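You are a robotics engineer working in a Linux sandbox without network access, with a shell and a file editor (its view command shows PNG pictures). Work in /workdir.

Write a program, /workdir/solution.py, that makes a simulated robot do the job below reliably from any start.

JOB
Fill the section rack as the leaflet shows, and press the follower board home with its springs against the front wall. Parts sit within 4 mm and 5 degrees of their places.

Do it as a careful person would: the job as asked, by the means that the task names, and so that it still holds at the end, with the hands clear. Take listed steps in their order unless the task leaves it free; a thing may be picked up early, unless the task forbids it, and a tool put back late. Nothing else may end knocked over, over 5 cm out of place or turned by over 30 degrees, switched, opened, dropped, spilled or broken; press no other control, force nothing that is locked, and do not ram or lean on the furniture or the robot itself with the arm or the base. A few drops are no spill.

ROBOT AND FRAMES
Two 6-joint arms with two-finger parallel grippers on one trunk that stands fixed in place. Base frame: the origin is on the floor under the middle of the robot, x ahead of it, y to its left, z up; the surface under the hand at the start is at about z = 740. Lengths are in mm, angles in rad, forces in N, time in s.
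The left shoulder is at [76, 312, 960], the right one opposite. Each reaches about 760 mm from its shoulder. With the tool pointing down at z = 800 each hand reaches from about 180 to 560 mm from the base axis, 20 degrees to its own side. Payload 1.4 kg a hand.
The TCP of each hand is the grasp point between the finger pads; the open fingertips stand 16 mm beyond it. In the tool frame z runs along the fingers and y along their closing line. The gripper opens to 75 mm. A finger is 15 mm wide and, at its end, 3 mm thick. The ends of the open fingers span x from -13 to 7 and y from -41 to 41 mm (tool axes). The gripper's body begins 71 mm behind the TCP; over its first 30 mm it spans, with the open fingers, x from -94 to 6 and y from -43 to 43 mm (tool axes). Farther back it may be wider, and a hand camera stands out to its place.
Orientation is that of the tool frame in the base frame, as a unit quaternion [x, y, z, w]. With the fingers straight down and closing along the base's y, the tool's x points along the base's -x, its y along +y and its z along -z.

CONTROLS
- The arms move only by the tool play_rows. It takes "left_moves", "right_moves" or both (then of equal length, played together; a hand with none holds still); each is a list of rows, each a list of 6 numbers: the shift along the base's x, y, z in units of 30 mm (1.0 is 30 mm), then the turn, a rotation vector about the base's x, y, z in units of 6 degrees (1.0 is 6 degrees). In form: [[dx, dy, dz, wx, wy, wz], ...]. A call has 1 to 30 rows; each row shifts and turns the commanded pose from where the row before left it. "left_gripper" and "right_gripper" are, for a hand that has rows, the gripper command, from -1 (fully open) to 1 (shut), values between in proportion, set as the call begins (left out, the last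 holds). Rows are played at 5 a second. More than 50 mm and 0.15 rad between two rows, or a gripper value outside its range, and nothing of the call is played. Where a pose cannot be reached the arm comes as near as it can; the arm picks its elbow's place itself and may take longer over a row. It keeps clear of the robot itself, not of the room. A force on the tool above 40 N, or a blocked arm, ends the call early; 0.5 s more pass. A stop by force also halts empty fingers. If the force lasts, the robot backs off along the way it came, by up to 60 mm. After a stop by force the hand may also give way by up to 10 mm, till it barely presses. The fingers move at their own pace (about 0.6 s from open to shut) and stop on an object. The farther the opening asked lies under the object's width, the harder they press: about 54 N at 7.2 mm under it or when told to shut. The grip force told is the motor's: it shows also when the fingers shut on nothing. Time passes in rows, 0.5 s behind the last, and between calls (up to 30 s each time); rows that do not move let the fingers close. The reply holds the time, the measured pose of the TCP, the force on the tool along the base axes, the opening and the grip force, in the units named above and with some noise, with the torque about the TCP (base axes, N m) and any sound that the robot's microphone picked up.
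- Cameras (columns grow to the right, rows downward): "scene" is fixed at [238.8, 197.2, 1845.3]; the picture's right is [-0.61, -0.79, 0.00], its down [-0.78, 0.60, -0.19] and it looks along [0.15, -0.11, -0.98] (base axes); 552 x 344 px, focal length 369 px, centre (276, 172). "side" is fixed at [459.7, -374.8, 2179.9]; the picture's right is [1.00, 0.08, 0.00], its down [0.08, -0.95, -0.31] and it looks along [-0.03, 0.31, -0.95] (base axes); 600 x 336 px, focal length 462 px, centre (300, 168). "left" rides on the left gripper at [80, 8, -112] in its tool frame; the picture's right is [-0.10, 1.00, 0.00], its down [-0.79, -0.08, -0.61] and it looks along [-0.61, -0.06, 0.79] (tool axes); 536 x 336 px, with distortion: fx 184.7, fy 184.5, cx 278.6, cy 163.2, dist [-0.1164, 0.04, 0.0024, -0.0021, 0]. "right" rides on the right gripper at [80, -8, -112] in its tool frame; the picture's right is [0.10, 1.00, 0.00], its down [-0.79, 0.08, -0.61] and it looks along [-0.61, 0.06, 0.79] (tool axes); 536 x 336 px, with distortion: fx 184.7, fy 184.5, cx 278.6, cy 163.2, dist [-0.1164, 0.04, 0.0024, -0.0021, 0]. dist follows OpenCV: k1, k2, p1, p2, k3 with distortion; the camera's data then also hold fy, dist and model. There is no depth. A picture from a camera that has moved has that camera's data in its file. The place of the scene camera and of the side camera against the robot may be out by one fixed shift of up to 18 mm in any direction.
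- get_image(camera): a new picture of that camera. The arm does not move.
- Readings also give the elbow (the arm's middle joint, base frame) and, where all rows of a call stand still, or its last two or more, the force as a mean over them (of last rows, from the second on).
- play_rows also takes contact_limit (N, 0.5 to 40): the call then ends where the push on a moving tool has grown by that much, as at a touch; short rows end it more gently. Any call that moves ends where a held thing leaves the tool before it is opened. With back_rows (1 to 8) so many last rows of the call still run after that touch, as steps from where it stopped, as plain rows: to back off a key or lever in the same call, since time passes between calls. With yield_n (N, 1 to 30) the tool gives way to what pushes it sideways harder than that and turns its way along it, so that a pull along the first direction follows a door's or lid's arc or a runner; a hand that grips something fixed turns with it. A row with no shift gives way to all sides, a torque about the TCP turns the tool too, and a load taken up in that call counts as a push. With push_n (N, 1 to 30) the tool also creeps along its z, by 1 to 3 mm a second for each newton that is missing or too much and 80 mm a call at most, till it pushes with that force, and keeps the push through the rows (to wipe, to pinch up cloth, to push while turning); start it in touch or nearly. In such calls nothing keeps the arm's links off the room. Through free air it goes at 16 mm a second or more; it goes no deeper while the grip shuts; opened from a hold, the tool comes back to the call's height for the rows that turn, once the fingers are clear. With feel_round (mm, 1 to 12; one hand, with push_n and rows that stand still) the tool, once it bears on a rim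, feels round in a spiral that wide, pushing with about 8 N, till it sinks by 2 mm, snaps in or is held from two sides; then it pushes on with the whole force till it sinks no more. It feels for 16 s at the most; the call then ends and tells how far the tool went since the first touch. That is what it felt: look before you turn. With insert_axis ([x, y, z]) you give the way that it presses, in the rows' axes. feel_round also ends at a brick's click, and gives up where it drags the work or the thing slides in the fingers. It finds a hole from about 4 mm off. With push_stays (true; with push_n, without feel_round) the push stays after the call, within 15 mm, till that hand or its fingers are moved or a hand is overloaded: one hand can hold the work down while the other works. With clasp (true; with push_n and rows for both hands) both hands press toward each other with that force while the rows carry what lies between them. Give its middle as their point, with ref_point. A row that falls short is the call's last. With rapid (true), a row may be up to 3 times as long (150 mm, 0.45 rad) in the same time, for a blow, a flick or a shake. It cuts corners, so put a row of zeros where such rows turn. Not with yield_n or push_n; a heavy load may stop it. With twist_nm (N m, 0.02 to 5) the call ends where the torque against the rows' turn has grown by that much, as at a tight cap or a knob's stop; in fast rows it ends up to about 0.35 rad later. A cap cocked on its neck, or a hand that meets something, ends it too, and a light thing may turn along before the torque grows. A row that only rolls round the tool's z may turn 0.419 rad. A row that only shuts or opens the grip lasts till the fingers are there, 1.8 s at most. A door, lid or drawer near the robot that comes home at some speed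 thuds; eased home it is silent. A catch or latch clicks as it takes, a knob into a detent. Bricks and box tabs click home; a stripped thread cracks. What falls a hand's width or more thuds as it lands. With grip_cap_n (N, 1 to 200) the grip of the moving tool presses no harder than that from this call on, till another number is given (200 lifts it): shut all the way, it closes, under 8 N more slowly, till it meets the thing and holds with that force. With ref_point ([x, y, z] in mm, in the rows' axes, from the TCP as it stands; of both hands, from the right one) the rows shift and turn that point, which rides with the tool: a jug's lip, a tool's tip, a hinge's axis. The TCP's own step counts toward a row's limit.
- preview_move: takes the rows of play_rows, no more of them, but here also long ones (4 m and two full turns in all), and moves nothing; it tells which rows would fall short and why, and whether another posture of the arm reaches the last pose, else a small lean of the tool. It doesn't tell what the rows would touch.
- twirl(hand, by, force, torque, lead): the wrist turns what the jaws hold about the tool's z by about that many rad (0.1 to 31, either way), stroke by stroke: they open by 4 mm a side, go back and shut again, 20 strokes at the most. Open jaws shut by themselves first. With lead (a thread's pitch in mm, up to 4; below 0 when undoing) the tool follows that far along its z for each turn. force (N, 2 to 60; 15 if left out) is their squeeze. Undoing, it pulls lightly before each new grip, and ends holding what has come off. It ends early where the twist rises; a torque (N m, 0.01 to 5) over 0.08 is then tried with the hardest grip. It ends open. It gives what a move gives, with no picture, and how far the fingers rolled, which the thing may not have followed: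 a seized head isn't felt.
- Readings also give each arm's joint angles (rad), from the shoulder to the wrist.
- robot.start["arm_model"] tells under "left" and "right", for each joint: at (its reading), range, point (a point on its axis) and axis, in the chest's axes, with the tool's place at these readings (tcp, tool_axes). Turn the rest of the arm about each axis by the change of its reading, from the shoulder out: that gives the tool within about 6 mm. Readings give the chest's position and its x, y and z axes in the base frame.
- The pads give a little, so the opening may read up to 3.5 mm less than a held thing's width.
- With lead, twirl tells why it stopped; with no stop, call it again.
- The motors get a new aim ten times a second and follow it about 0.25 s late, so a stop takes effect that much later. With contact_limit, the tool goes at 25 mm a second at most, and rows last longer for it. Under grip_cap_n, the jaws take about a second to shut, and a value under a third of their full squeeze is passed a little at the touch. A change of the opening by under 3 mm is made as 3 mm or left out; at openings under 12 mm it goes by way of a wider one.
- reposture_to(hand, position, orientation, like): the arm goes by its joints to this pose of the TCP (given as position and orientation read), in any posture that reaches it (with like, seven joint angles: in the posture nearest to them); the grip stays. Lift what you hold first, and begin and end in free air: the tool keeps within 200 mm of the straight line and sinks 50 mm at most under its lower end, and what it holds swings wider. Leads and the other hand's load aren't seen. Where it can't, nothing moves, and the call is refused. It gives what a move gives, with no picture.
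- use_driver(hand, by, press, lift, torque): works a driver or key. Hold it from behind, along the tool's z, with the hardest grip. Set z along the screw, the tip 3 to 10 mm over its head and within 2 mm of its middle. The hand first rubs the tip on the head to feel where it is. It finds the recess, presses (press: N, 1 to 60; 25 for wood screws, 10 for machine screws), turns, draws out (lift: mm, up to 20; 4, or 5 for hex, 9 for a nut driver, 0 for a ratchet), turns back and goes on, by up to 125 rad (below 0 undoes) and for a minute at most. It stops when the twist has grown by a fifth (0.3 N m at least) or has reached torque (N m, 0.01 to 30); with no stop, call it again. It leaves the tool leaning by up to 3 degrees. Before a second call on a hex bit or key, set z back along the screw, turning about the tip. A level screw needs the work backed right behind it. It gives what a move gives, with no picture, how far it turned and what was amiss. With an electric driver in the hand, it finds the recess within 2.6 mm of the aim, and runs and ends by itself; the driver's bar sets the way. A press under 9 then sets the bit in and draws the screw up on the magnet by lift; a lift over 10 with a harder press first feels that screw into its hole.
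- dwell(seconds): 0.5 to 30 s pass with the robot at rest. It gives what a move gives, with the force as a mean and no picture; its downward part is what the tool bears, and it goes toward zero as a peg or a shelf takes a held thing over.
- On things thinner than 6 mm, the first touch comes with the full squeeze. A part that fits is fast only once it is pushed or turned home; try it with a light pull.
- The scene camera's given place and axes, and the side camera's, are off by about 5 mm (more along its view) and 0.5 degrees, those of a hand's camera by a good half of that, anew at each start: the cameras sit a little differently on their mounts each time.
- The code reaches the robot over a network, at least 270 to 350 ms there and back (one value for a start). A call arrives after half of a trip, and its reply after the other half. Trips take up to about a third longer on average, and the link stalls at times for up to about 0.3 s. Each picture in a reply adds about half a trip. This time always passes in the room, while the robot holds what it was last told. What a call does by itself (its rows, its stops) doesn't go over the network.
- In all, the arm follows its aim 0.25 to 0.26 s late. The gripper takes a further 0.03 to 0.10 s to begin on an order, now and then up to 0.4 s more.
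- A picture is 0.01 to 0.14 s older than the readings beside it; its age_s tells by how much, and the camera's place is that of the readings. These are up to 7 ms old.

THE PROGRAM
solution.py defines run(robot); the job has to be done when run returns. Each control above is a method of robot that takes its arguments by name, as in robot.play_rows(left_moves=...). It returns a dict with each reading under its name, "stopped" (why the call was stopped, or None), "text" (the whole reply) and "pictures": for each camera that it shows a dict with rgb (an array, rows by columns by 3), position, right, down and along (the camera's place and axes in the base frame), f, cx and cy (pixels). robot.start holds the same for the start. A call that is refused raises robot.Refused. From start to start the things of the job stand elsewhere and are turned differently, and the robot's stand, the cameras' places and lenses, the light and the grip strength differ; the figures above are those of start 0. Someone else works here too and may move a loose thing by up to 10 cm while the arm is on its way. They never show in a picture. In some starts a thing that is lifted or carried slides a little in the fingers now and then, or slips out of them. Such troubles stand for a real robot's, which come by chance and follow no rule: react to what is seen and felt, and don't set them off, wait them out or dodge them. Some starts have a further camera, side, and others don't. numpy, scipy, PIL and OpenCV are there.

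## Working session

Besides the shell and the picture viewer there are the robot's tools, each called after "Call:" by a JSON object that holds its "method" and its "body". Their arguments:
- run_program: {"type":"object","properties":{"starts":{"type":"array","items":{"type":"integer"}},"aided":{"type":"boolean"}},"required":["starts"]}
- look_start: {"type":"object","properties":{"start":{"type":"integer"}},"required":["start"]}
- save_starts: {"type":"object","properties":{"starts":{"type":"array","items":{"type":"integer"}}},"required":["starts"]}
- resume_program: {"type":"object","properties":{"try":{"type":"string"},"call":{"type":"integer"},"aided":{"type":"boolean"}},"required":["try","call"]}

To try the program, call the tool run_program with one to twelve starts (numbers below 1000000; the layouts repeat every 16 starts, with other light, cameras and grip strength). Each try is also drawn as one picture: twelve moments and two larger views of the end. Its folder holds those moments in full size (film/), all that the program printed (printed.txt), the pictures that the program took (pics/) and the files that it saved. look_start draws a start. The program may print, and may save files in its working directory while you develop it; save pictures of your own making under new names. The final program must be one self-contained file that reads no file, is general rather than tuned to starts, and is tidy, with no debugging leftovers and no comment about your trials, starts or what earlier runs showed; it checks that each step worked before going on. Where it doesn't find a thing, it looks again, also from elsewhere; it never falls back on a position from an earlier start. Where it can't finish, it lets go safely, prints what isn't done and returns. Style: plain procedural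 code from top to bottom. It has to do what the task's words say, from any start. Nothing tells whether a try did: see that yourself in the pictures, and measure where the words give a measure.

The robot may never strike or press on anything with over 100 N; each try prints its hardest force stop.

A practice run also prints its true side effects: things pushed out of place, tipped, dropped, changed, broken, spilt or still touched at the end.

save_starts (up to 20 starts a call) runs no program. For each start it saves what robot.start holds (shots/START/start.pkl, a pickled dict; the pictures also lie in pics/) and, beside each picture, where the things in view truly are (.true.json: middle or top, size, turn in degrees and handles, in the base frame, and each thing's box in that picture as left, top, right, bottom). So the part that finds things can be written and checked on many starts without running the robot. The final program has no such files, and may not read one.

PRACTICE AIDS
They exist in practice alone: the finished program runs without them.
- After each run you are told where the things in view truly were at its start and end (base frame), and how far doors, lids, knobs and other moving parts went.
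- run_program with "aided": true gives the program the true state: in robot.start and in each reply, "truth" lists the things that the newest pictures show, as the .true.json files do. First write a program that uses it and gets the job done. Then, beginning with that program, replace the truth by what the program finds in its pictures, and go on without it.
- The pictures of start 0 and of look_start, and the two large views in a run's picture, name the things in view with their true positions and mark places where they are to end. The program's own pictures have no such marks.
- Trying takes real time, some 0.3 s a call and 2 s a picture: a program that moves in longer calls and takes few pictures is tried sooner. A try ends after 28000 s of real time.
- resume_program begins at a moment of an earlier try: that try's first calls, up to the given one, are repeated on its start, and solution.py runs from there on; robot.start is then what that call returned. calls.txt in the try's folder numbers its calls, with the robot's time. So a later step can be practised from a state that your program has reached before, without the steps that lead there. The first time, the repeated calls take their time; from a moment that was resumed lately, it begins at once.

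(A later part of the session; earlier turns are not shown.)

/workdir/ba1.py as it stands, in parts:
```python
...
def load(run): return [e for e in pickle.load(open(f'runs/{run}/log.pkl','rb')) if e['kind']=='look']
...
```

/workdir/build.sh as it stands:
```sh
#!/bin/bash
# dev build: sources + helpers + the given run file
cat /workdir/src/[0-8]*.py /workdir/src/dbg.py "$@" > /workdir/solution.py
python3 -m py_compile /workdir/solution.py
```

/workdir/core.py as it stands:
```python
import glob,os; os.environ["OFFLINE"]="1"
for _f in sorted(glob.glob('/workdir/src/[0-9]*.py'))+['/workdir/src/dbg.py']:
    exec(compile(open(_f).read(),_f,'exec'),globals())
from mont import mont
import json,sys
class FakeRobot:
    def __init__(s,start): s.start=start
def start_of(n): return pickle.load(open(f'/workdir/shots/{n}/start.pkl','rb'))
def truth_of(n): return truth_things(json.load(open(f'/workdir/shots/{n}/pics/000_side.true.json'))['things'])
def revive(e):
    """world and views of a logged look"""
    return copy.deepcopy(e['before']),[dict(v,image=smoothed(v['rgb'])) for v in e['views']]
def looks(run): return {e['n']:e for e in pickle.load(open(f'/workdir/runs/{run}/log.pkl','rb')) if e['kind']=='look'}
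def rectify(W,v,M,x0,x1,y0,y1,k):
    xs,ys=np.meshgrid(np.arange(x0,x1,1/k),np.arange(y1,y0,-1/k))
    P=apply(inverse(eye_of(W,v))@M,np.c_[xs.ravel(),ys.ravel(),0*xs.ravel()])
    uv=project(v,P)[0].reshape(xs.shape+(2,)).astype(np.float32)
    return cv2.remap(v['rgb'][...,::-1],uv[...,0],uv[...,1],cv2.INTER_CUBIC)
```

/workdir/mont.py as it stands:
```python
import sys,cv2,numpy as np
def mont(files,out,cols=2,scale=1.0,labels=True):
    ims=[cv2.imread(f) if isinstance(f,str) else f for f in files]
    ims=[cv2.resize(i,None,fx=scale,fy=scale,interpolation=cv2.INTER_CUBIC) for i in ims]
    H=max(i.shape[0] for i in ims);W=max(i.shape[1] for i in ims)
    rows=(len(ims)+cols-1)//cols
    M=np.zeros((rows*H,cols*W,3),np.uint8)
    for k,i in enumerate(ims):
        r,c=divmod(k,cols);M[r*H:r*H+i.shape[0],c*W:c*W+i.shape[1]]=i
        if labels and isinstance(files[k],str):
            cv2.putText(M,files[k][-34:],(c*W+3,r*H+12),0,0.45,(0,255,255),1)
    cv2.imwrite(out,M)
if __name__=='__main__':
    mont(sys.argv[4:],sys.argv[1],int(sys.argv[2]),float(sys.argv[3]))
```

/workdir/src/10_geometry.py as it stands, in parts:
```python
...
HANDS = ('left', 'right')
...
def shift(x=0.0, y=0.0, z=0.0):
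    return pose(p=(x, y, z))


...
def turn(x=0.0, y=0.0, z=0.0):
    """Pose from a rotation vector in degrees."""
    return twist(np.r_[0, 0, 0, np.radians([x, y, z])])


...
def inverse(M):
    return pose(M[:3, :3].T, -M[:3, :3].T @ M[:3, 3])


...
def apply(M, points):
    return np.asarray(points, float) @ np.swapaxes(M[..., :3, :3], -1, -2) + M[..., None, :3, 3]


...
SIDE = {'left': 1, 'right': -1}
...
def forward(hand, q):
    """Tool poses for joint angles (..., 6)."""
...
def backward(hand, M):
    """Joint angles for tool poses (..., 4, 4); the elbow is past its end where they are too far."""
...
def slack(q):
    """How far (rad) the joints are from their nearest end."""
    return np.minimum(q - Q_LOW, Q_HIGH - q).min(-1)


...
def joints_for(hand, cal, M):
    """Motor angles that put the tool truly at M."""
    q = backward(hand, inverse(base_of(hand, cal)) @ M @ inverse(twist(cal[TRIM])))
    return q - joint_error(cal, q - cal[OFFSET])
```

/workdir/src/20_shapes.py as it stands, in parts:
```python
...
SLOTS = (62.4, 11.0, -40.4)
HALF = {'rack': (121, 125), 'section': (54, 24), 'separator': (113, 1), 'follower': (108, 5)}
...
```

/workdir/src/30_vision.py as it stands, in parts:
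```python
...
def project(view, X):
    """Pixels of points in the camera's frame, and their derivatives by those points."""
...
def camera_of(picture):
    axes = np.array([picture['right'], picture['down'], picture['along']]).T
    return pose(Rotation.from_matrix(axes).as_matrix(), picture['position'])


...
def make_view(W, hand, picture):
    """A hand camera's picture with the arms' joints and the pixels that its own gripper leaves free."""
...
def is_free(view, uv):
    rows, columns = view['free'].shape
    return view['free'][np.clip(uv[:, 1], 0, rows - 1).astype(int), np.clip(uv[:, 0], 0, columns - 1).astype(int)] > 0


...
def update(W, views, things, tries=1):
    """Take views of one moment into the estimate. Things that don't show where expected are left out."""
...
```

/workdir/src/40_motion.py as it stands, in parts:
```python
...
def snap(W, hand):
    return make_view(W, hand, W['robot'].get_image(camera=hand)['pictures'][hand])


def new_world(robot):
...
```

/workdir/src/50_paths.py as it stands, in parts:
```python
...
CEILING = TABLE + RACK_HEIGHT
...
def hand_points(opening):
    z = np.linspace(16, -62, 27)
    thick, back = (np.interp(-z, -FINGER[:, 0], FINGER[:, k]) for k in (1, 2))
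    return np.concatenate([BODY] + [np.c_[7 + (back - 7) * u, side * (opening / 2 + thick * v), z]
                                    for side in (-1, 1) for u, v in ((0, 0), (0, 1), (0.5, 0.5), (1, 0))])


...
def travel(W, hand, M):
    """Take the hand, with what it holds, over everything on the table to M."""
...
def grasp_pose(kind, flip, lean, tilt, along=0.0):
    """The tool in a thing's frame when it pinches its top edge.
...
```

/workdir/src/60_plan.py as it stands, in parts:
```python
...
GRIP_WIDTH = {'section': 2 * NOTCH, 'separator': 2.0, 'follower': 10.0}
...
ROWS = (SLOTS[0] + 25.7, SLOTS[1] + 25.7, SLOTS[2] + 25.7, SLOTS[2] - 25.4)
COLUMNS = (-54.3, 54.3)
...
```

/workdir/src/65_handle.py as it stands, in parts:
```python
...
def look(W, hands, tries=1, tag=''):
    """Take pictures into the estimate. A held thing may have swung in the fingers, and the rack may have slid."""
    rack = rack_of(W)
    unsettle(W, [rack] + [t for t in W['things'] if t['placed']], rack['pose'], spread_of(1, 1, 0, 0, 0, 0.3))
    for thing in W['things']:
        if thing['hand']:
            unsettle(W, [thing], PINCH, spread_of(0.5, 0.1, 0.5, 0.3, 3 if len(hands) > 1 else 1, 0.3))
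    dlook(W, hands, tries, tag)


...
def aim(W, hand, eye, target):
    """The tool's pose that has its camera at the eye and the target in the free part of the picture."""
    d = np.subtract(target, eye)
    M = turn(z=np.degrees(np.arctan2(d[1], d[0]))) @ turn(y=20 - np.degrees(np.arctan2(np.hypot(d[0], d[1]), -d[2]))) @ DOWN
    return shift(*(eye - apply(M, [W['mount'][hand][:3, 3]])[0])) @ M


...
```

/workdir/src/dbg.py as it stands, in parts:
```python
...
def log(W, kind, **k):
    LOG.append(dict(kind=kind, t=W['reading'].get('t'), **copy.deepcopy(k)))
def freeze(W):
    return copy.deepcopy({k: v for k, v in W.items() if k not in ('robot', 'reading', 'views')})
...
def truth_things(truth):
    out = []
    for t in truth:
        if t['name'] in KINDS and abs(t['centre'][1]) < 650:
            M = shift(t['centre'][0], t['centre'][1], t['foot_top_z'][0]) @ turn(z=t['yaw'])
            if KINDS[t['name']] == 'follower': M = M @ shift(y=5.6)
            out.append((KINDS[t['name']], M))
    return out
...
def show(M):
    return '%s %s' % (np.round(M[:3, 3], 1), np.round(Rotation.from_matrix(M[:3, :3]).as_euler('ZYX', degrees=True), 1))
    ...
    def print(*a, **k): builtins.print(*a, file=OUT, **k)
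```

View /workdir/v/a.jpg

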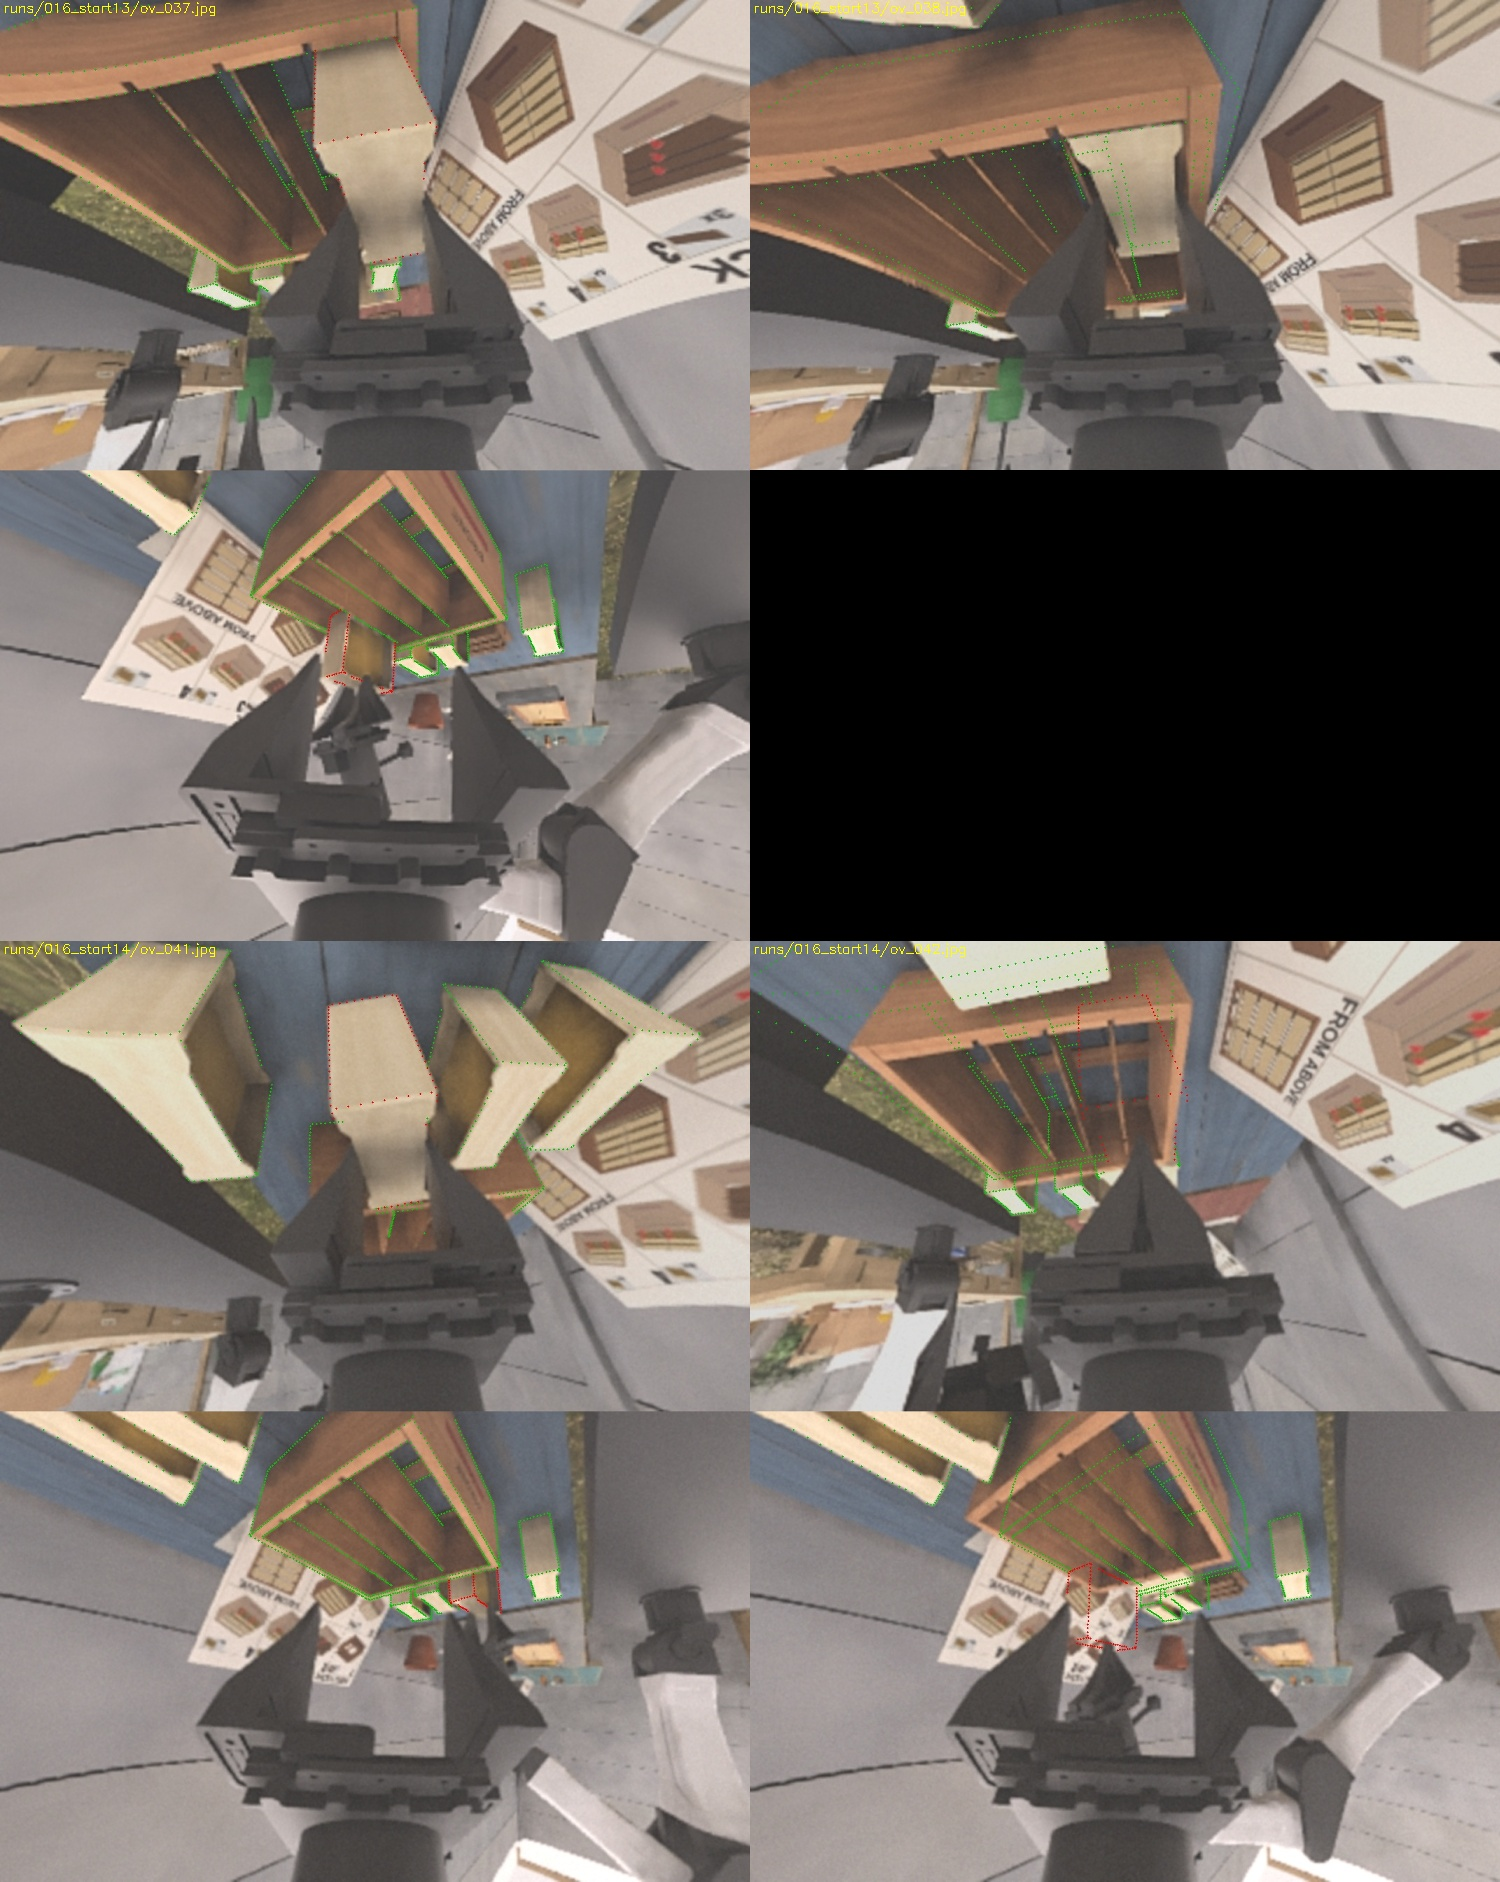

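```bash
cd /workdir && cat runs/016_start14/printed.txt | tail -5; ls shots | tr '\n' ' '; cat > t10.py <<'EOF'
from core import *
ims=[]
for n in range(16):
    s=start_of(n); cam='side' if 'side' in s['pictures'] else 'scene'
    p=s['pictures'][cam]
    k=0.5
    xs,ys=np.meshgrid(np.arange(520,-520,-1/k),np.arange(860,80,-1/k))
    P=np.c_[ys.ravel(),xs.ravel(),740+0*xs.ravel()]
    X=apply(inverse(camera_of(p)),P)
    uv=(X[:,:2]/X[:,2:]*p['f']+[p['cx']-.5,p['cy']-.5]).reshape(xs.shape+(2,)).astype(np.float32)
    im=cv2.remap(p['rgb'][...,::-1],uv[...,0],uv[...,1],cv2.INTER_CUBIC).copy()
    try: T=truth_of(n)
    except Exception: T=truth_things(s['truth']) if 'truth' in s else []
    for kind,M in T:
        x,y=HALF[kind]; c=apply(M,[(-x,-y,0),(x,-y,0),(x,y,0),(-x,y,0)])
        q=np.c_[(520-c[:,1])*k,(860-c[:,0])*k].round().astype(np.int32)
        cv2.polylines(im,[q],True,(0,0,255),1)
    for sy in (300,-300): cv2.circle(im,(int((520-sy)*k),int(800*k)),int(470*k),(0,255,0),1)
    cv2.putText(im,'%d %s'%(n,cam),(5,20),0,0.7,(0,255,255),2)
    ims.append(im)
mont(ims,'v/a.jpg',4,1.0)
EOF
python3 t10.py
```

```text
0 1 10 100 1000 1001 101 11 12 13 14 15 16 17 18 19 2 20 21 3 4 5 5002 5003 53 6 7 70004 70005 8 9 900006 900007 
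```

View /workdir/v/a.jpg

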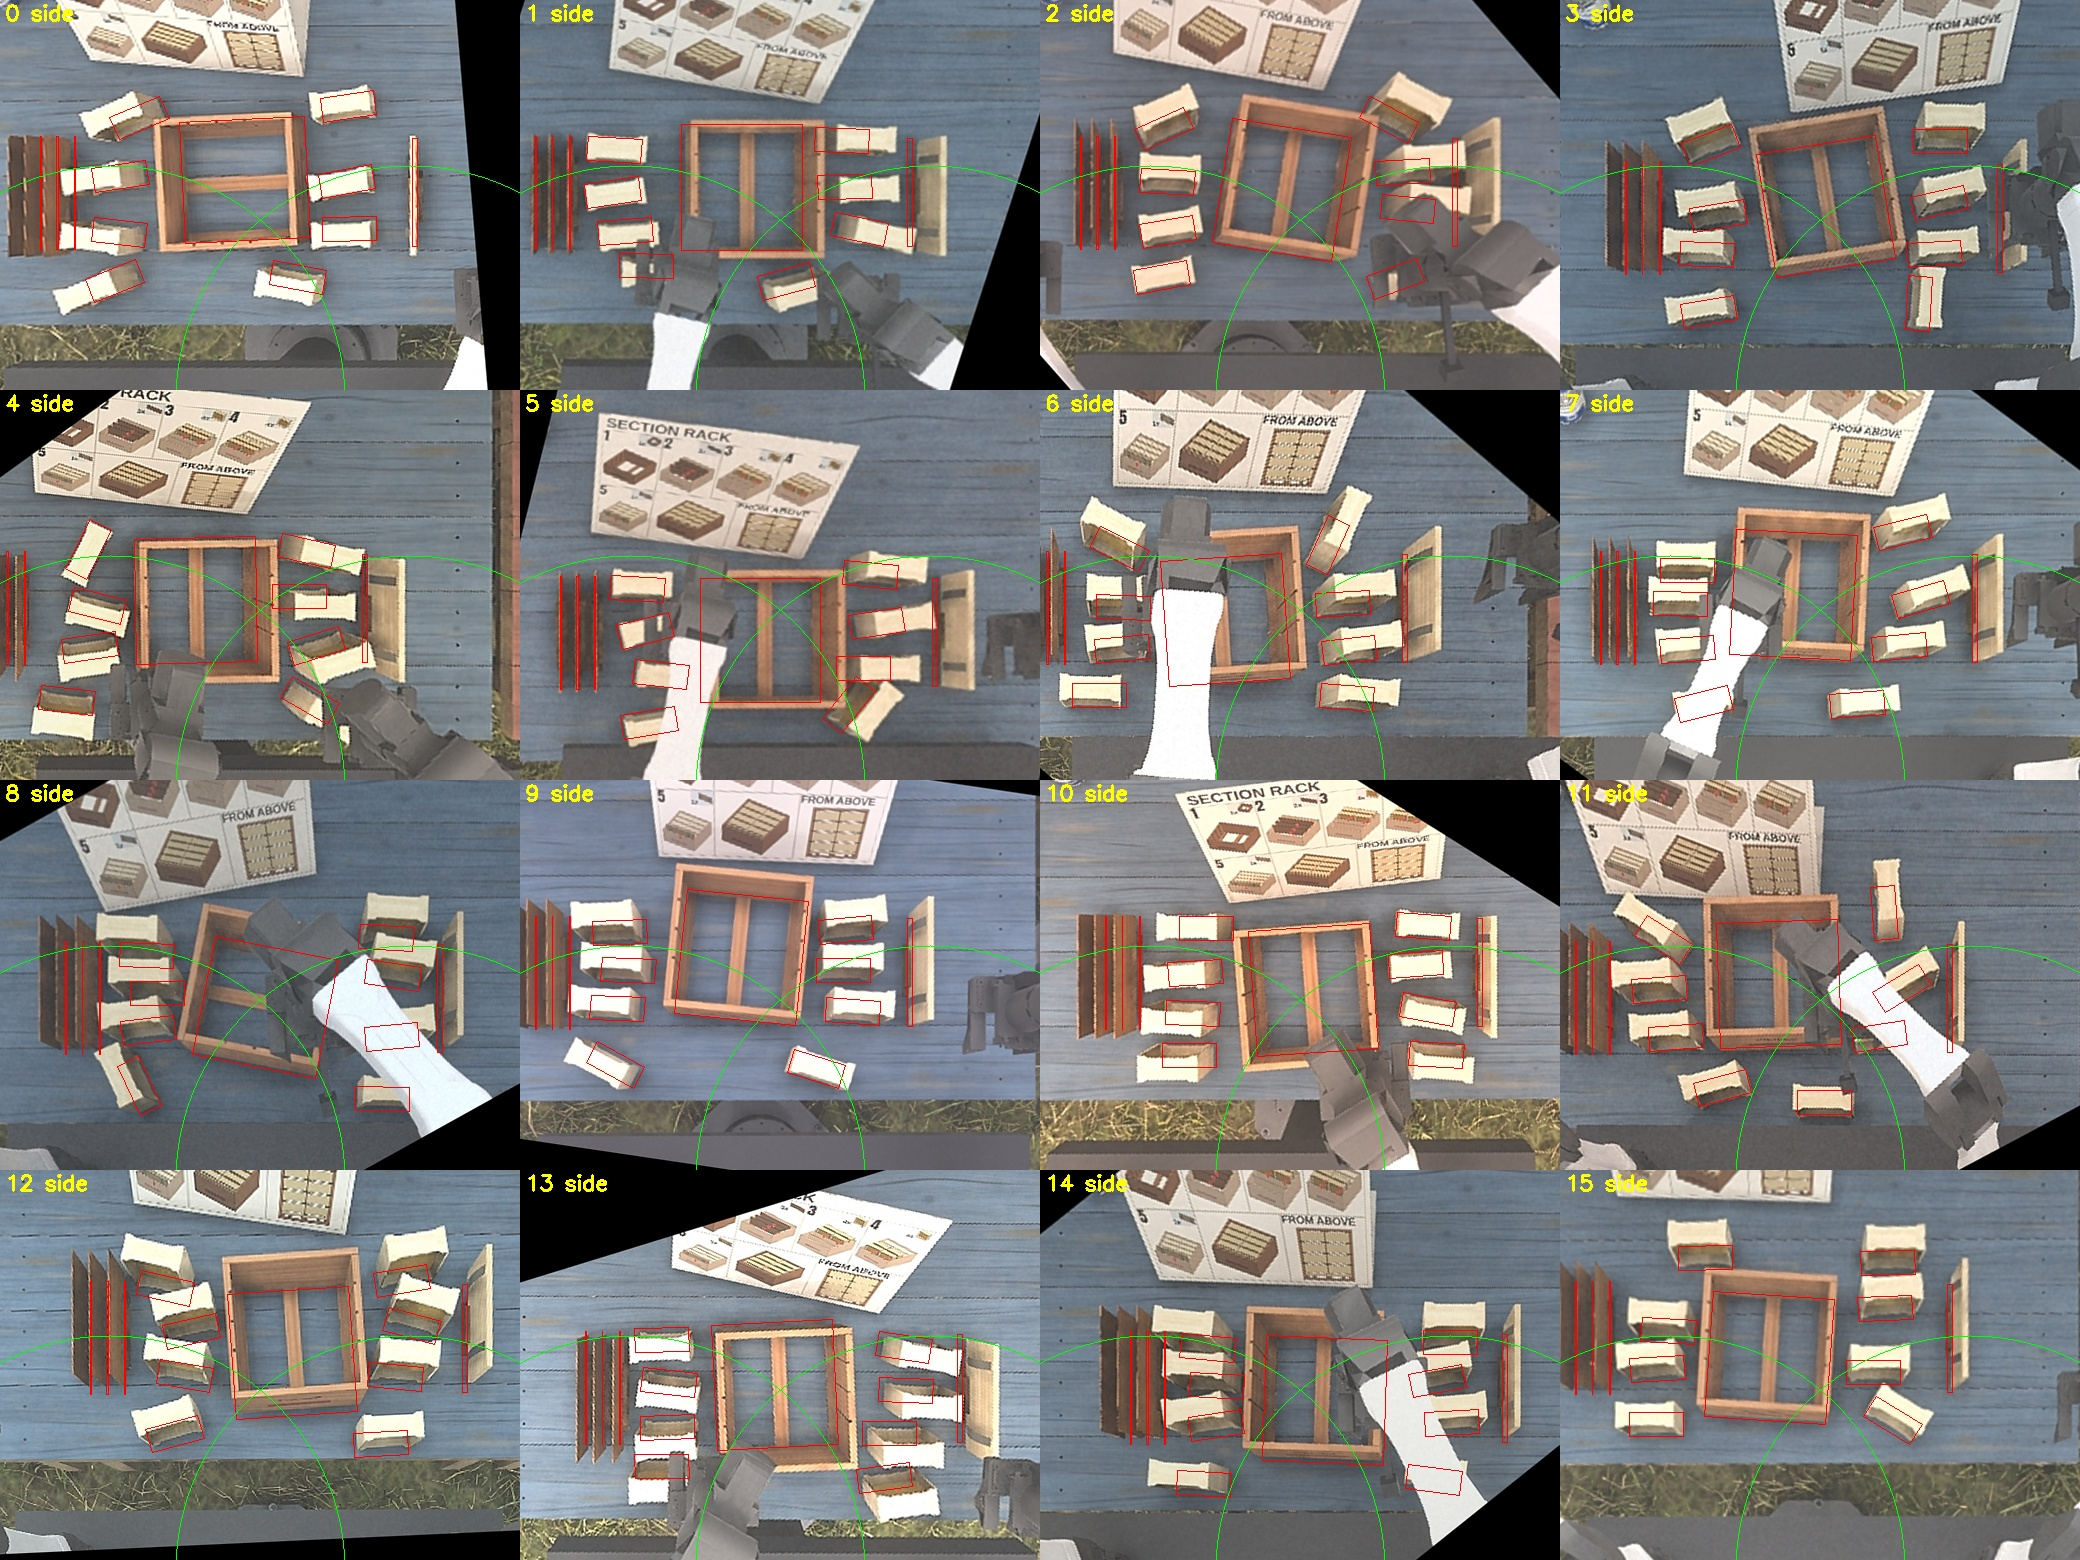

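```bash
cd /workdir && cat > t11.py <<'EOF'
from core import *
L=pickle.load(open('runs/016_start14/log.pkl','rb'))
for e in L:
    if e['kind']=='follow' and 255<e['t']<330 :
        d=np.degrees
        print('%.0f n%d'%(e['t'],e['n']),e['hand'][0],'want',d(e['goal']-e['start']),'miss',d(e['end']-e['goal']),'q',d(e['end']).round(0))
    elif e['kind']=='look' and 255<e['t']<330: print('look',e['tag'])
print(np.degrees(e['lead']) if 'lead' in e else '')
for e in L:
    if e['kind']=='follow' and 325<e['t']<330: print(np.degrees(e['lead']))
EOF
python3 t11.py
```

```text
256 n1 l want [-0.9   1.74  1.04 -2.99 -1.71  0.14] miss [ 0.06  0.68 -0.47  0.36 -0.14  0.09] q [ -2.  14. 118.  26.  88.  -2.]
258 n2 l want [ 0.22  3.58  0.89 -5.09  0.22  0.17] miss [-0.03  0.15 -0.16  0.19 -0.12 -0.11] q [ -2.  18. 119.  21.  88.  -2.]
262 n2 l want [ 0.   -2.75 -2.78  5.56  0.    0.  ] miss [-0.02 -0.59  0.19 -0.26  0.06 -0.12] q [ -2.  15. 116.  26.  88.  -2.]
look lifted
272 n27 l want [ 46.9   33.81 -76.09  48.58 -11.62 -44.2 ] miss [ 0.05  0.35 -0.6   0.43 -0.23 -0.21] q [ 45.  49.  39.  75.  76. -47.]
look arrive
276 n1 l want [-2.42 -0.9   2.25 -1.05 -4.6  -1.19] miss [-0.1   0.2   0.16 -0.03  0.06 -0.06] q [ 42.  48.  42.  74.  72. -48.]
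278 n1 l want [ 0.  -0.2  0.   0.  -0.3 -0.2] miss [-0.03  0.12  0.18 -0.09  0.2   0.09] q [ 42.  48.  42.  74.  72. -48.]
280 n1 l want [ 0.   -0.22  0.    0.   -0.26 -0.15] miss [ 0.   -0.   -0.11  0.04 -0.31 -0.27] q [ 42.  48.  42.  74.  71. -48.]
281 n1 l want [0.   0.   0.   0.   0.33 0.34] miss [-0.01 -0.05  0.12 -0.08 -0.04  0.07] q [ 42.  48.  42.  74.  71. -48.]
283 n1 l want [ 0.    0.    0.    0.    0.   -0.08] miss [ 0.01 -0.   -0.04  0.02 -0.   -0.03] q [ 42.  48.  42.  74.  71. -48.]
285 n1 l want [0.   0.09 0.   0.   0.   0.  ] miss [ 0.04 -0.03 -0.07  0.06  0.02  0.1 ] q [ 42.  48.  42.  74.  71. -48.]
287 n1 l want [ 0.    0.    0.    0.    0.12 -0.06] miss [-0.01  0.02 -0.09  0.02  0.24 -0.16] q [ 42.  48.  42.  74.  72. -48.]
289 n1 l want [ 0.    0.09  0.    0.   -0.27  0.18] miss [-0.02 -0.11  0.08 -0.03 -0.12  0.15] q [ 42.  48.  42.  74.  71. -48.]
291 n1 l want [ 0.    0.    0.    0.    0.08 -0.17] miss [ 0.01  0.03  0.47 -0.12 -0.08  0.05] q [ 42.  48.  42.  74.  71. -48.]
292 n1 l want [ 0.   -0.89  1.28 -1.1   0.11  0.  ] miss [-0.12  0.1   0.06  0.04  0.13  0.  ] q [ 42.  47.  44.  73.  72. -48.]
look line
296 n1 l want [ 0.    0.   -0.28  0.   -0.61 -0.09] miss [-0.   -0.03  0.13 -0.04  0.21  0.08] q [ 42.  47.  43.  73.  71. -48.]
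297 n1 l want [ 0.    0.    0.    0.   -0.23 -0.17] miss [-0.03 -0.   -0.    0.    0.01  0.06] q [ 42.  47.  43.  73.  71. -48.]
299 n1 l want [ 0.    0.    0.    0.   -0.07 -0.07] miss [ 0.04  0.01 -0.48  0.22 -0.06 -0.04] q [ 42.  47.  43.  73.  71. -48.]
301 n1 l want [0.   0.26 0.   0.   0.16 0.2 ] miss [-0.11 -0.02 -0.64  0.17 -0.03  0.03] q [ 42.  47.  42.  73.  71. -48.]
303 n1 l want [ 0.    0.13  0.45  0.   -0.2  -0.12] miss [-0.01  0.18 -0.46  0.08  0.09 -0.11] q [ 42.  48.  42.  73.  71. -48.]
305 n1 l want [ 0.    0.    0.26  0.   -0.11  0.15] miss [ 0.03 -0.09  0.72 -0.12 -0.07 -0.03] q [ 42.  48.  43.  73.  71. -48.]
307 n1 l want [ 0.   -0.38  0.   -0.32  0.13  0.  ] miss [ 0.03 -0.14 -0.42 -0.21 -0.13 -0.  ] q [ 42.  47.  43.  73.  71. -48.]
309 n1 l want [0.   0.   0.71 0.   0.19 0.  ] miss [ 0.06  0.04 -0.25  0.09 -0.03 -0.  ] q [ 42.  47.  43.  73.  71. -48.]
310 n1 l want [0.21 0.   0.   0.   0.62 0.28] miss [-0.08  0.02 -0.06 -0.02  0.12 -0.05] q [ 42.  47.  43.  73.  72. -48.]
312 n1 l want [ 0.    0.    0.14  0.   -0.3   0.  ] miss [-0.04 -0.05  0.49 -0.08 -0.03  0.  ] q [ 42.  47.  44.  73.  71. -48.]
315 n4 l want [0.   1.27 0.   0.   0.   0.  ] miss [-0.01 -0.61 -0.03  0.02 -0.    0.  ] q [ 42.  48.  44.  73.  71. -48.]
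look dip
318 n2 l want [-0.01  0.65 -2.61  1.96 -0.   -0.01] miss [ 0.06 -0.3   0.33 -0.2   0.02  0.01] q [ 42.  48.  42.  74.  71. -48.]
320 n1 l want [ 0.   -0.92  1.9  -1.73 -0.1   0.05] miss [-0.01  0.12 -0.45  0.37 -0.19 -0.06] q [ 42.  47.  43.  73.  71. -48.]
322 n1 l want [ 0.   -0.83  1.77 -1.29  0.16  0.08] miss [ 0.03 -0.31  0.55 -0.5   0.35  0.1 ] q [ 42.  46.  45.  71.  72. -48.]
324 n1 l want [ 0.    0.    0.1   0.   -0.27  0.  ] miss [ 0.02  0.   -0.1   0.   -0.02  0.12] q [ 42.  46.  45.  71.  71. -48.]
326 n1 l want [0.   0.   0.   0.   0.08 0.  ] miss [-0.1  -0.05  0.12 -0.07 -0.08 -0.11] q [ 42.  46.  45.  71.  71. -48.]
328 n1 l want [ 0.    0.    0.    0.   -0.14  0.  ] miss [ 0.02  0.   -0.02 -0.03  0.14  0.11] q [ 42.  46.  45.  71.  71. -47.]
329 n1 l want [ 0.    0.    0.    0.14 -0.1  -0.21] miss [ 0.01  0.03 -0.11 -0.04  0.1   0.1 ] q [ 42.  46.  45.  71.  71. -48.]

[[ 0.   -0.74 -0.    0.14 -0.06  0.27]
 [ 0.05  0.03 -0.66  0.02 -0.17 -0.27]]
[[ 0.   -0.74 -0.    0.14 -0.06  0.27]
 [ 0.05  0.03 -0.66  0.02 -0.13 -0.27]]
[[ 0.   -0.74 -0.    0.14 -0.15  0.27]
 [ 0.05  0.03 -0.66  0.02 -0.13 -0.27]]
```

```bash
cd /workdir && cat > t12.py <<'EOF'
from core import *
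R=[]
for run in ['016_start5','016_start13','016_start14']:
    L=pickle.load(open('runs/%s/log.pkl'%run,'rb'))
    for e in L:
        if e['kind']=='follow' and e['n']==1 and e['learn']:
            d=np.degrees; want=d(e['goal']-e['start']); miss=d(e['end']-e['goal'])
            dp=forward(e['hand'],e['end'])[:3,3]-forward(e['hand'],e['goal'])[:3,3]
            R.append((int(run[9:]),d(e['end'][2]),np.abs(want).max(),*miss,np.linalg.norm(dp),abs(want[2])<1e-6))
R=np.array(R)
for st in (5,13,14):
  for a,b in ((20,40),(40,50),(50,60),(60,75),(75,95),(95,140)):
    m=(R[:,0]==st)&(R[:,1]>=a)&(R[:,1]<b)
    if m.sum(): print(st,a,b,m.sum(),'rms',np.sqrt((R[m,3:10]**2).mean(0)),'j3 uncommanded',np.sqrt((R[m&(R[:,10]>0),5]**2).mean()).round(2))
EOF
python3 t12.py 2>/dev/null
```

```text
5 60 75 53 rms [0.05 0.19 0.08 0.06 0.11 0.1  1.56] j3 uncommanded 0.06
5 75 95 65 rms [0.19 0.45 0.42 0.33 0.38 0.25 3.9 ] j3 uncommanded 0.14
5 95 140 4 rms [0.06 0.1  0.21 0.13 0.05 0.05 1.47] j3 uncommanded 0.02
13 40 50 21 rms [0.07 0.15 0.34 0.15 0.12 0.11 1.82] j3 uncommanded 0.15
13 50 60 70 rms [0.06 0.22 0.18 0.11 0.11 0.12 1.95] j3 uncommanded 0.07
13 95 140 10 rms [0.07 0.22 0.2  0.19 0.15 0.12 2.19] j3 uncommanded 0.03
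14 20 40 40 rms [0.04 0.4  0.83 0.42 0.11 0.12 4.55] j3 uncommanded 0.44
14 40 50 118 rms [0.14 0.34 0.31 0.31 0.32 0.15 3.86] j3 uncommanded 0.21
14 50 60 11 rms [0.04 0.22 0.25 0.27 0.2  0.2  2.23] j3 uncommanded 0.03
14 75 95 1 rms [0.06 0.05 0.03 0.16 0.2  0.02 0.65] j3 uncommanded nan
14 95 140 19 rms [0.17 0.55 0.25 0.69 0.15 0.12 6.81] j3 uncommanded 0.04
```

```bash
cd /workdir && cat > t13.py <<'EOF'
from core import *
def best(hand,kind,goal,maxlean=35):
    tilts, alongs = ((0,-5,5,-10,10), (0,-15,15)) if kind=='section' else ((0,), (0,-25,25,-50,50))
    G=[];C=[];N=[]
    for flip in (0,1):
        for lean in range(-maxlean,maxlean+1,5):
            for t in tilts:
                for a in alongs:
                    G.append(grasp_pose(kind,flip,lean,t,a)); C.append((lean/25)**2+(t/9)**2+(a/alongs[-1])**2*.7); N.append((lean,t,a))
    return np.array(G),np.array(C),N
GG={k:best('left',k,None) for k in GRIP_WIDTH}
def cost(hand,kind,goal):
    G,C,N=GG[kind]
    q=backward(hand,shift(z=CEILING+8-goal[2,3])@goal@G); q0=backward(hand,goal@G)
    sl=np.degrees(np.minimum(slack(q),slack(q0)))
    c=C+0.6*np.maximum(0,9-sl)+(np.maximum(0,65-np.degrees(q[:,2]))/8)**2+100*(sl<2.5)
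    k=c.argmin(); return c[k],N[k],np.degrees(q[k,2])
for yaw in (-90,-100,-80,0,180):
  print('yaw',yaw)
  for x in (340,370,400,430,460):
    s=''
    for y in (-70,0,70,140):
        R=shift(x,y,740)@turn(z=yaw)
        sep=max((cost('left','separator',R@shift(0,sl,16)) for sl in SLOTS),key=lambda c:c[0])
        sec=max((min((cost(h,'section',R@shift(cx,ry,6)) for h in HANDS),key=lambda c:c[0]) for cx in COLUMNS for ry in ROWS),key=lambda c:c[0])
        fol=cost('right','follower',R@shift(0,-97,6))
        s+=' | %4.1f(%2.0f) %4.1f(%2.0f) %4.1f'%(min(99,sep[0]),sep[2],min(99,sec[0]),sec[2],min(99,fol[0]))
    print(x,s)
EOF
python3 t13.py
```

```text
yaw -90
340  |  1.6(65)  1.3(65)  0.0 |  0.6(63)  0.8(62)  0.0 |  0.0(65)  1.3(65)  0.2 |  0.0(76)  0.5(64)  0.9
370  |  2.5(60)  2.2(60)  0.0 |  1.2(64)  1.4(70)  0.0 |  0.4(64)  2.2(60)  0.3 |  0.0(66)  0.4(68)  1.2
400  |  4.8(53)  3.3(63)  0.0 |  2.2(63)  1.3(61)  0.0 |  0.3(70)  3.3(63)  0.5 |  0.0(68)  0.7(64)  1.6
430  | 19.9(32)  3.5(62)  0.0 |  2.2(65)  2.1(60)  0.2 |  0.7(63)  3.5(62)  0.8 |  0.3(62)  1.9(62)  2.1
460  | 99.0(49)  5.3(56)  0.0 |  3.2(59)  4.0(58)  0.3 |  2.3(60)  5.3(56)  1.2 |  2.0(59)  3.9(55)  2.6
yaw -100
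340  |  2.5(60)  1.2(61)  0.0 |  0.8(80)  0.5(62)  0.0 |  0.0(79)  0.7(68)  0.3 |  0.0(77)  0.3(75)  1.2
370  |  3.1(64)  1.7(65)  0.0 |  0.5(66)  1.0(63)  0.0 |  0.0(68)  0.9(65)  0.5 |  0.0(67)  0.3(65)  1.3
400  |  3.2(59)  2.7(60)  0.0 |  1.5(60)  2.4(62)  0.2 |  0.5(62)  2.1(61)  0.6 |  0.0(66)  1.2(66)  1.6
430  | 13.0(39)  4.4(59)  0.0 |  4.9(52)  6.5(50)  0.3 |  2.5(59)  4.8(52)  0.8 |  1.6(57)  3.6(53)  2.1
460  | 99.0(-57) 12.3(42)  0.0 | 99.0(-57) 99.0(60)  0.5 | 12.8(39) 23.6(31)  1.2 |  7.5(47) 99.0(31)  2.7
yaw -80
340  |  1.2(66)  0.7(68)  0.0 |  0.5(62)  0.5(62)  0.0 |  0.0(66)  1.2(61)  0.1 |  0.0(76)  0.5(64)  0.8
370  |  1.7(63)  0.9(65)  0.0 |  0.8(65)  1.0(63)  0.0 |  0.3(63)  1.7(65)  0.2 |  0.0(66)  1.0(64)  1.2
400  |  2.6(60)  2.1(61)  0.0 |  1.5(60)  2.4(62)  0.0 |  0.7(62)  2.7(60)  0.3 |  0.2(64)  1.8(64)  1.5
430  |  4.4(54)  4.8(52)  0.0 |  2.3(62)  6.5(50)  0.0 |  1.5(60)  4.4(59)  0.7 |  0.3(73)  2.9(66)  2.1
460  | 17.9(34) 23.6(31)  0.0 |  4.6(54) 99.0(60)  0.2 |  2.3(72) 12.3(42)  1.2 |  0.6(63)  3.3(64)  2.8
yaw 0
340  |  1.4(72)  0.6(66)  0.0 |  0.4(64)  0.6(65)  0.0 |  0.0(88)  0.9(61)  0.0 |  0.0(95)  0.2(65)  0.6
370  |  2.8(63)  1.0(64)  0.0 |  0.7(61)  1.0(63)  0.0 |  0.1(63)  1.3(67)  0.2 |  0.0(87)  0.4(63)  1.0
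400  |  3.7(57)  1.5(63)  0.0 |  1.2(66)  1.5(62)  0.1 |  0.3(68)  1.7(66)  0.5 |  0.0(69)  0.9(66)  1.6
430  |  6.7(49)  2.0(63)  0.1 |  1.6(65)  2.1(62)  0.3 |  0.5(65)  2.3(65)  0.8 |  0.2(66)  1.3(64)  2.1
460  | 14.7(37)  3.0(64)  0.3 |  2.1(64)  3.1(63)  0.5 |  0.9(63)  3.4(59)  1.2 |  0.4(64)  1.9(62)  2.7
yaw 180
340  |  1.4(63)  0.9(61)  0.4 |  0.8(61)  0.6(65)  1.7 |  0.0(67)  0.6(66)  4.9 |  0.0(78)  0.4(67) 99.0
370  |  3.0(64)  1.3(67)  0.8 |  1.2(66)  1.0(63)  2.7 |  0.2(63)  1.0(64)  6.0 |  0.0(69)  0.6(65) 99.0
400  |  5.5(65)  1.7(66)  1.2 |  1.6(65)  1.5(62)  3.5 |  0.5(62)  1.5(63) 10.4 |  0.0(65)  1.0(64) 99.0
430  | 19.9(32)  2.3(65)  1.6 |  2.1(64)  2.1(62)  6.3 |  0.8(66)  2.0(63) 99.0 |  0.3(63)  1.5(63) 99.0
460  | 99.0(60)  3.4(59)  2.1 |  2.7(63)  3.1(63) 13.6 |  1.2(64)  3.0(64) 99.0 |  0.5(67)  2.1(62) 99.0
```

```bash
cd /workdir && python3 - <<'EOF'
import json
d=json.load(open('shots/0/pics/000_side.true.json'))
for t in d['things']:
    if t['name'] not in ('comb section',): print({k:v for k,v in t.items() if k!='box'})
from core import *
for n in range(16):
    s=start_of(n); p=s['pictures']['scene']
    print(n,np.round(p['position']),p['rgb'].shape,round(p['f']),np.round(s['left_position']),np.round(s['right_position']),s['left_gripper_width'],s['pictures']['left']['rgb'].shape,round(s['pictures']['left']['f']))
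EOF
```

```text
{'name': 'section rack', 'centre': [501.0, 31.0, 798.0], 'size': [242.0, 250.0, 116.0], 'yaw': 3.0, 'tilt': 0, 'foot_top_z': [740.0, 856.0]}
{'name': 'separator', 'centre': [475.0, 439.0, 792.0], 'size': [226.0, 2.0, 88.0], 'yaw': 0.0, 'tilt': 1, 'foot_top_z': [748.0, 836.0]}
{'name': 'separator', 'centre': [475.0, 406.0, 792.0], 'size': [226.0, 2.0, 88.0], 'yaw': 0.0, 'tilt': 1, 'foot_top_z': [748.0, 836.0]}
{'name': 'separator', 'centre': [475.0, 371.0, 792.0], 'size': [226.0, 2.0, 88.0], 'yaw': 0.0, 'tilt': 1, 'foot_top_z': [748.0, 836.0]}
{'name': 'sprung follower board', 'centre': [475.0, -304.0, 802.0], 'size': [216.0, 21.0, 108.0], 'yaw': -180.0, 'tilt': 0, 'foot_top_z': [748.0, 856.0]}
0 [ 239.  197. 1845.] (344, 552, 3) 369 [ 250.  477. 1003.] [ 276. -446. 1000.] 75.0 (336, 536, 3) 185
1 [ -41.  771. 1260.] (344, 552, 3) 473 [ 313.  239. 1002.] [ 268.  -46. 1003.] 75.1 (336, 536, 3) 185
2 [ 745. -725. 1181.] (344, 552, 3) 468 [ 251.  476. 1000.] [ 261.  -80. 1002.] 75.0 (336, 536, 3) 185
3 [ 343. -840. 1154.] (344, 552, 3) 469 [ 268.  456. 1000.] [ 306. -301.  999.] 74.9 (336, 536, 3) 185
4 [ -10.  923. 1080.] (344, 552, 3) 473 [ 309.  250. 1002.] [ 266.  -37. 1005.] 75.0 (336, 536, 3) 185
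5 [ 178.  894. 1188.] (344, 552, 3) 404 [ 324.  229. 1002.] [ 307. -301.  995.] 75.1 (336, 536, 3) 185
6 [ 149.  956. 1189.] (344, 552, 3) 438 [ 278.  285. 1002.] [ 397. -304.  883.] 75.1 (336, 536, 3) 185
7 [ 144.  838. 1245.] (344, 552, 3) 418 [ 279.  186. 1002.] [ 306. -300.  998.] 75.1 (336, 536, 3) 185
8 [ 341. -768. 1303.] (344, 552, 3) 390 [ 269.  452. 1001.] [ 251. -100. 1026.] 75.0 (336, 536, 3) 185
9 [ 365.  911. 1295.] (344, 552, 3) 384 [ 234.  496. 1000.] [ 306. -300.  999.] 75.1 (336, 536, 3) 185
10 [ 242. -777. 1264.] (344, 552, 3) 426 [ 270.  453. 1000.] [ 305. -130. 1003.] 75.0 (336, 536, 3) 185
11 [ 653. 1211. 1393.] (344, 552, 3) 473 [ 226.  501. 1000.] [ 265.  -53. 1003.] 75.0 (336, 536, 3) 185
12 [ 420.  848. 1334.] (344, 552, 3) 426 [281. 435. 999.] [ 242. -488. 1006.] 74.9 (336, 536, 3) 185
13 [ 380.  816. 1305.] (344, 552, 3) 434 [ 306.  133. 1002.] [ 306. -301.  998.] 75.0 (336, 536, 3) 185
14 [  64. -817. 1150.] (344, 552, 3) 473 [284. 430. 999.] [ 279. -180. 1002.] 74.9 (336, 536, 3) 185
15 [ 862.  854. 1326.] (344, 552, 3) 418 [229. 497. 999.] [ 285. -422. 1000.] 75.0 (336, 536, 3) 185
```

```bash
cd /workdir && cat > t14.py <<'EOF'
from core import *
W=new_world(FakeRobot(start_of(0)))
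SV=[((230,200,1110),(430,20,830)),((330,280,1060),(450,20,830)),((340,170,1050),(560,220,800)),((330,480,1060),(460,280,800)),((200,140,1080),(290,330,790)),((170,300,1090),(290,150,790)),((220,380,1100),(420,400,800))]
ims=[]
cover=0
for h in HANDS:
  s=np.array([1,SIDE[h],1])
  for e,t in SV:
    M=aim(W,h,e*s,t*s); q=joints_for(h,W['cal'][h],M)
    print(h,e,show(M),np.degrees(q).round(),'slack %.0f'%np.degrees(slack(q)),'low %.0f'%apply(M,hand_points(75))[:,2].min())
    W['joints'][h]=q
    p=dict(start_of(0)['pictures'][h]); C=forward(h,q)@W['mount'][h]
    p.update(position=C[:3,3],right=C[:3,0],down=C[:3,1],along=C[:3,2])
    v=make_view(W,h,p)
    xs,ys=np.meshgrid(np.arange(600,-600,-4),np.arange(800,100,-4))
    X=apply(inverse(C),np.c_[ys.ravel(),xs.ravel(),848+0*xs.ravel()])
    uv,D=project(v,X)
    ok=is_free(v,uv)&(X[:,2]>20)&(np.linalg.norm(X,axis=1)<480)
    cover=cover+ok.reshape(xs.shape)
    if h=='left': ims.append(cv2.cvtColor(ok.reshape(xs.shape).astype(np.uint8)*255,cv2.COLOR_GRAY2BGR))
ims.append(cv2.applyColorMap((cover*25).astype(np.uint8),cv2.COLORMAP_JET))
mont(ims,'v/a.jpg',4,1)
EOF
python3 t14.py
```

```text
left (230, 200, 1110) [ 312.9  115.4 1041.3] [138.   23.9 180. ] [35. -2. 93. 65. 87. -6.] slack 23 low 1024
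left (330, 280, 1060) [ 376.1  162.4 1007. ] [114.8  31.2 180. ] [ 17.   3.  98.  58.  67. -43.] slack 30 low 990
left (340, 170, 1050) [454.8 188.5 977.6] [-167.2   22.1 -180. ] [ 17.  22.  80.  59. 101.  28.] slack 29 low 960
left (330, 480, 1060) [387.3 378.2 988.6] [123.   22.5 180. ] [-17.  11.  90.  73.  69. -73.] slack 15 low 971
left (200, 140, 1080) [252.8 234.1 995.7] [-115.3   15.9  180. ] [ 20. -15. 113.  81. 106.  84.] slack 7 low 978
left (170, 300, 1090) [228.3 215.3 999.6] [ 128.7   12.6 -180. ] [ 27. -19. 116.  73.  85. -23.] slack 15 low 982
left (220, 380, 1100) [ 324.7  383.  1011.7] [-174.3   13.8 -180. ] [-17.  -1.  98.  70.  87. -11.] slack 18 low 995
right (230, 200, 1110) [ 312.1 -115.3 1040.3] [-138.    23.9 -180. ] [35. -2. 94. 65. 87. -6.] slack 23 low 1023
right (330, 280, 1060) [ 375.4 -162.6 1006. ] [-114.8   31.2 -180. ] [ 17.   3.  98.  57.  67. -43.] slack 31 low 989
right (340, 170, 1050) [ 454.3 -187.8  976.7] [167.2  22.1 180. ] [ 17.  21.  80.  59. 101.  28.] slack 29 low 959
right (330, 480, 1060) [ 386.5 -378.4  987.6] [-123.    22.5 -180. ] [-17.  11.  90.  72.  69. -73.] slack 16 low 970
right (200, 140, 1080) [ 253.  -233.2  994.8] [ 115.3   15.9 -180. ] [ 20. -15. 113.  81. 106.  84.] slack 7 low 977
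right (170, 300, 1090) [ 227.4 -215.5  998.8] [-128.7   12.6  180. ] [ 27. -20. 116.  73.  85. -23.] slack 15 low 982
right (220, 380, 1100) [ 324.  -382.3 1010.9] [174.3  13.8 180. ] [-17.  -1.  99.  70.  87. -11.] slack 18 low 994
```

View /workdir/v/a.jpg

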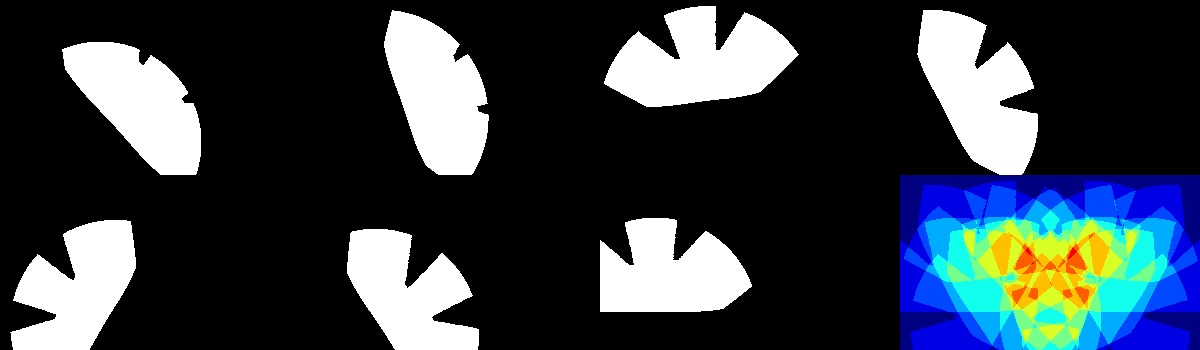

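```bash
cd /workdir && cat > ex/e10.py <<'EOF'

SV=[((220,380,1100),(420,400,800)),((170,300,1090),(290,150,790)),((230,200,1110),(430,20,830)),((330,280,1060),(450,20,830)),((330,480,1060),(460,280,800)),((340,170,1050),(560,220,800)),((300,240,1060),(450,430,790)),((210,150,1070),(310,330,790))]
def run(robot):
    W = new_world(robot)
    views=[]
    s={h:np.array([1,SIDE[h],1]) for h in HANDS}
    for h in HANDS:
        print(travel(W,h,aim(W,h,SV[0][0]*s[h],SV[0][1]*s[h])))
    for h in HANDS:
        for e,t in SV+SV[:1]:
            print(travel(W,h,aim(W,h,e*s[h],t*s[h])))
            if len(views)%8 or (e,t)==SV[0] and len(views)==8*HANDS.index(h):
                v=snap(W,h); v.pop('image'); views.append(v)
    pickle.dump((freeze(W),views,robot.start['truth']),open('survey.pkl','wb'))
EOF
./build.sh ex/e10.py
```

```text
(no output)
```

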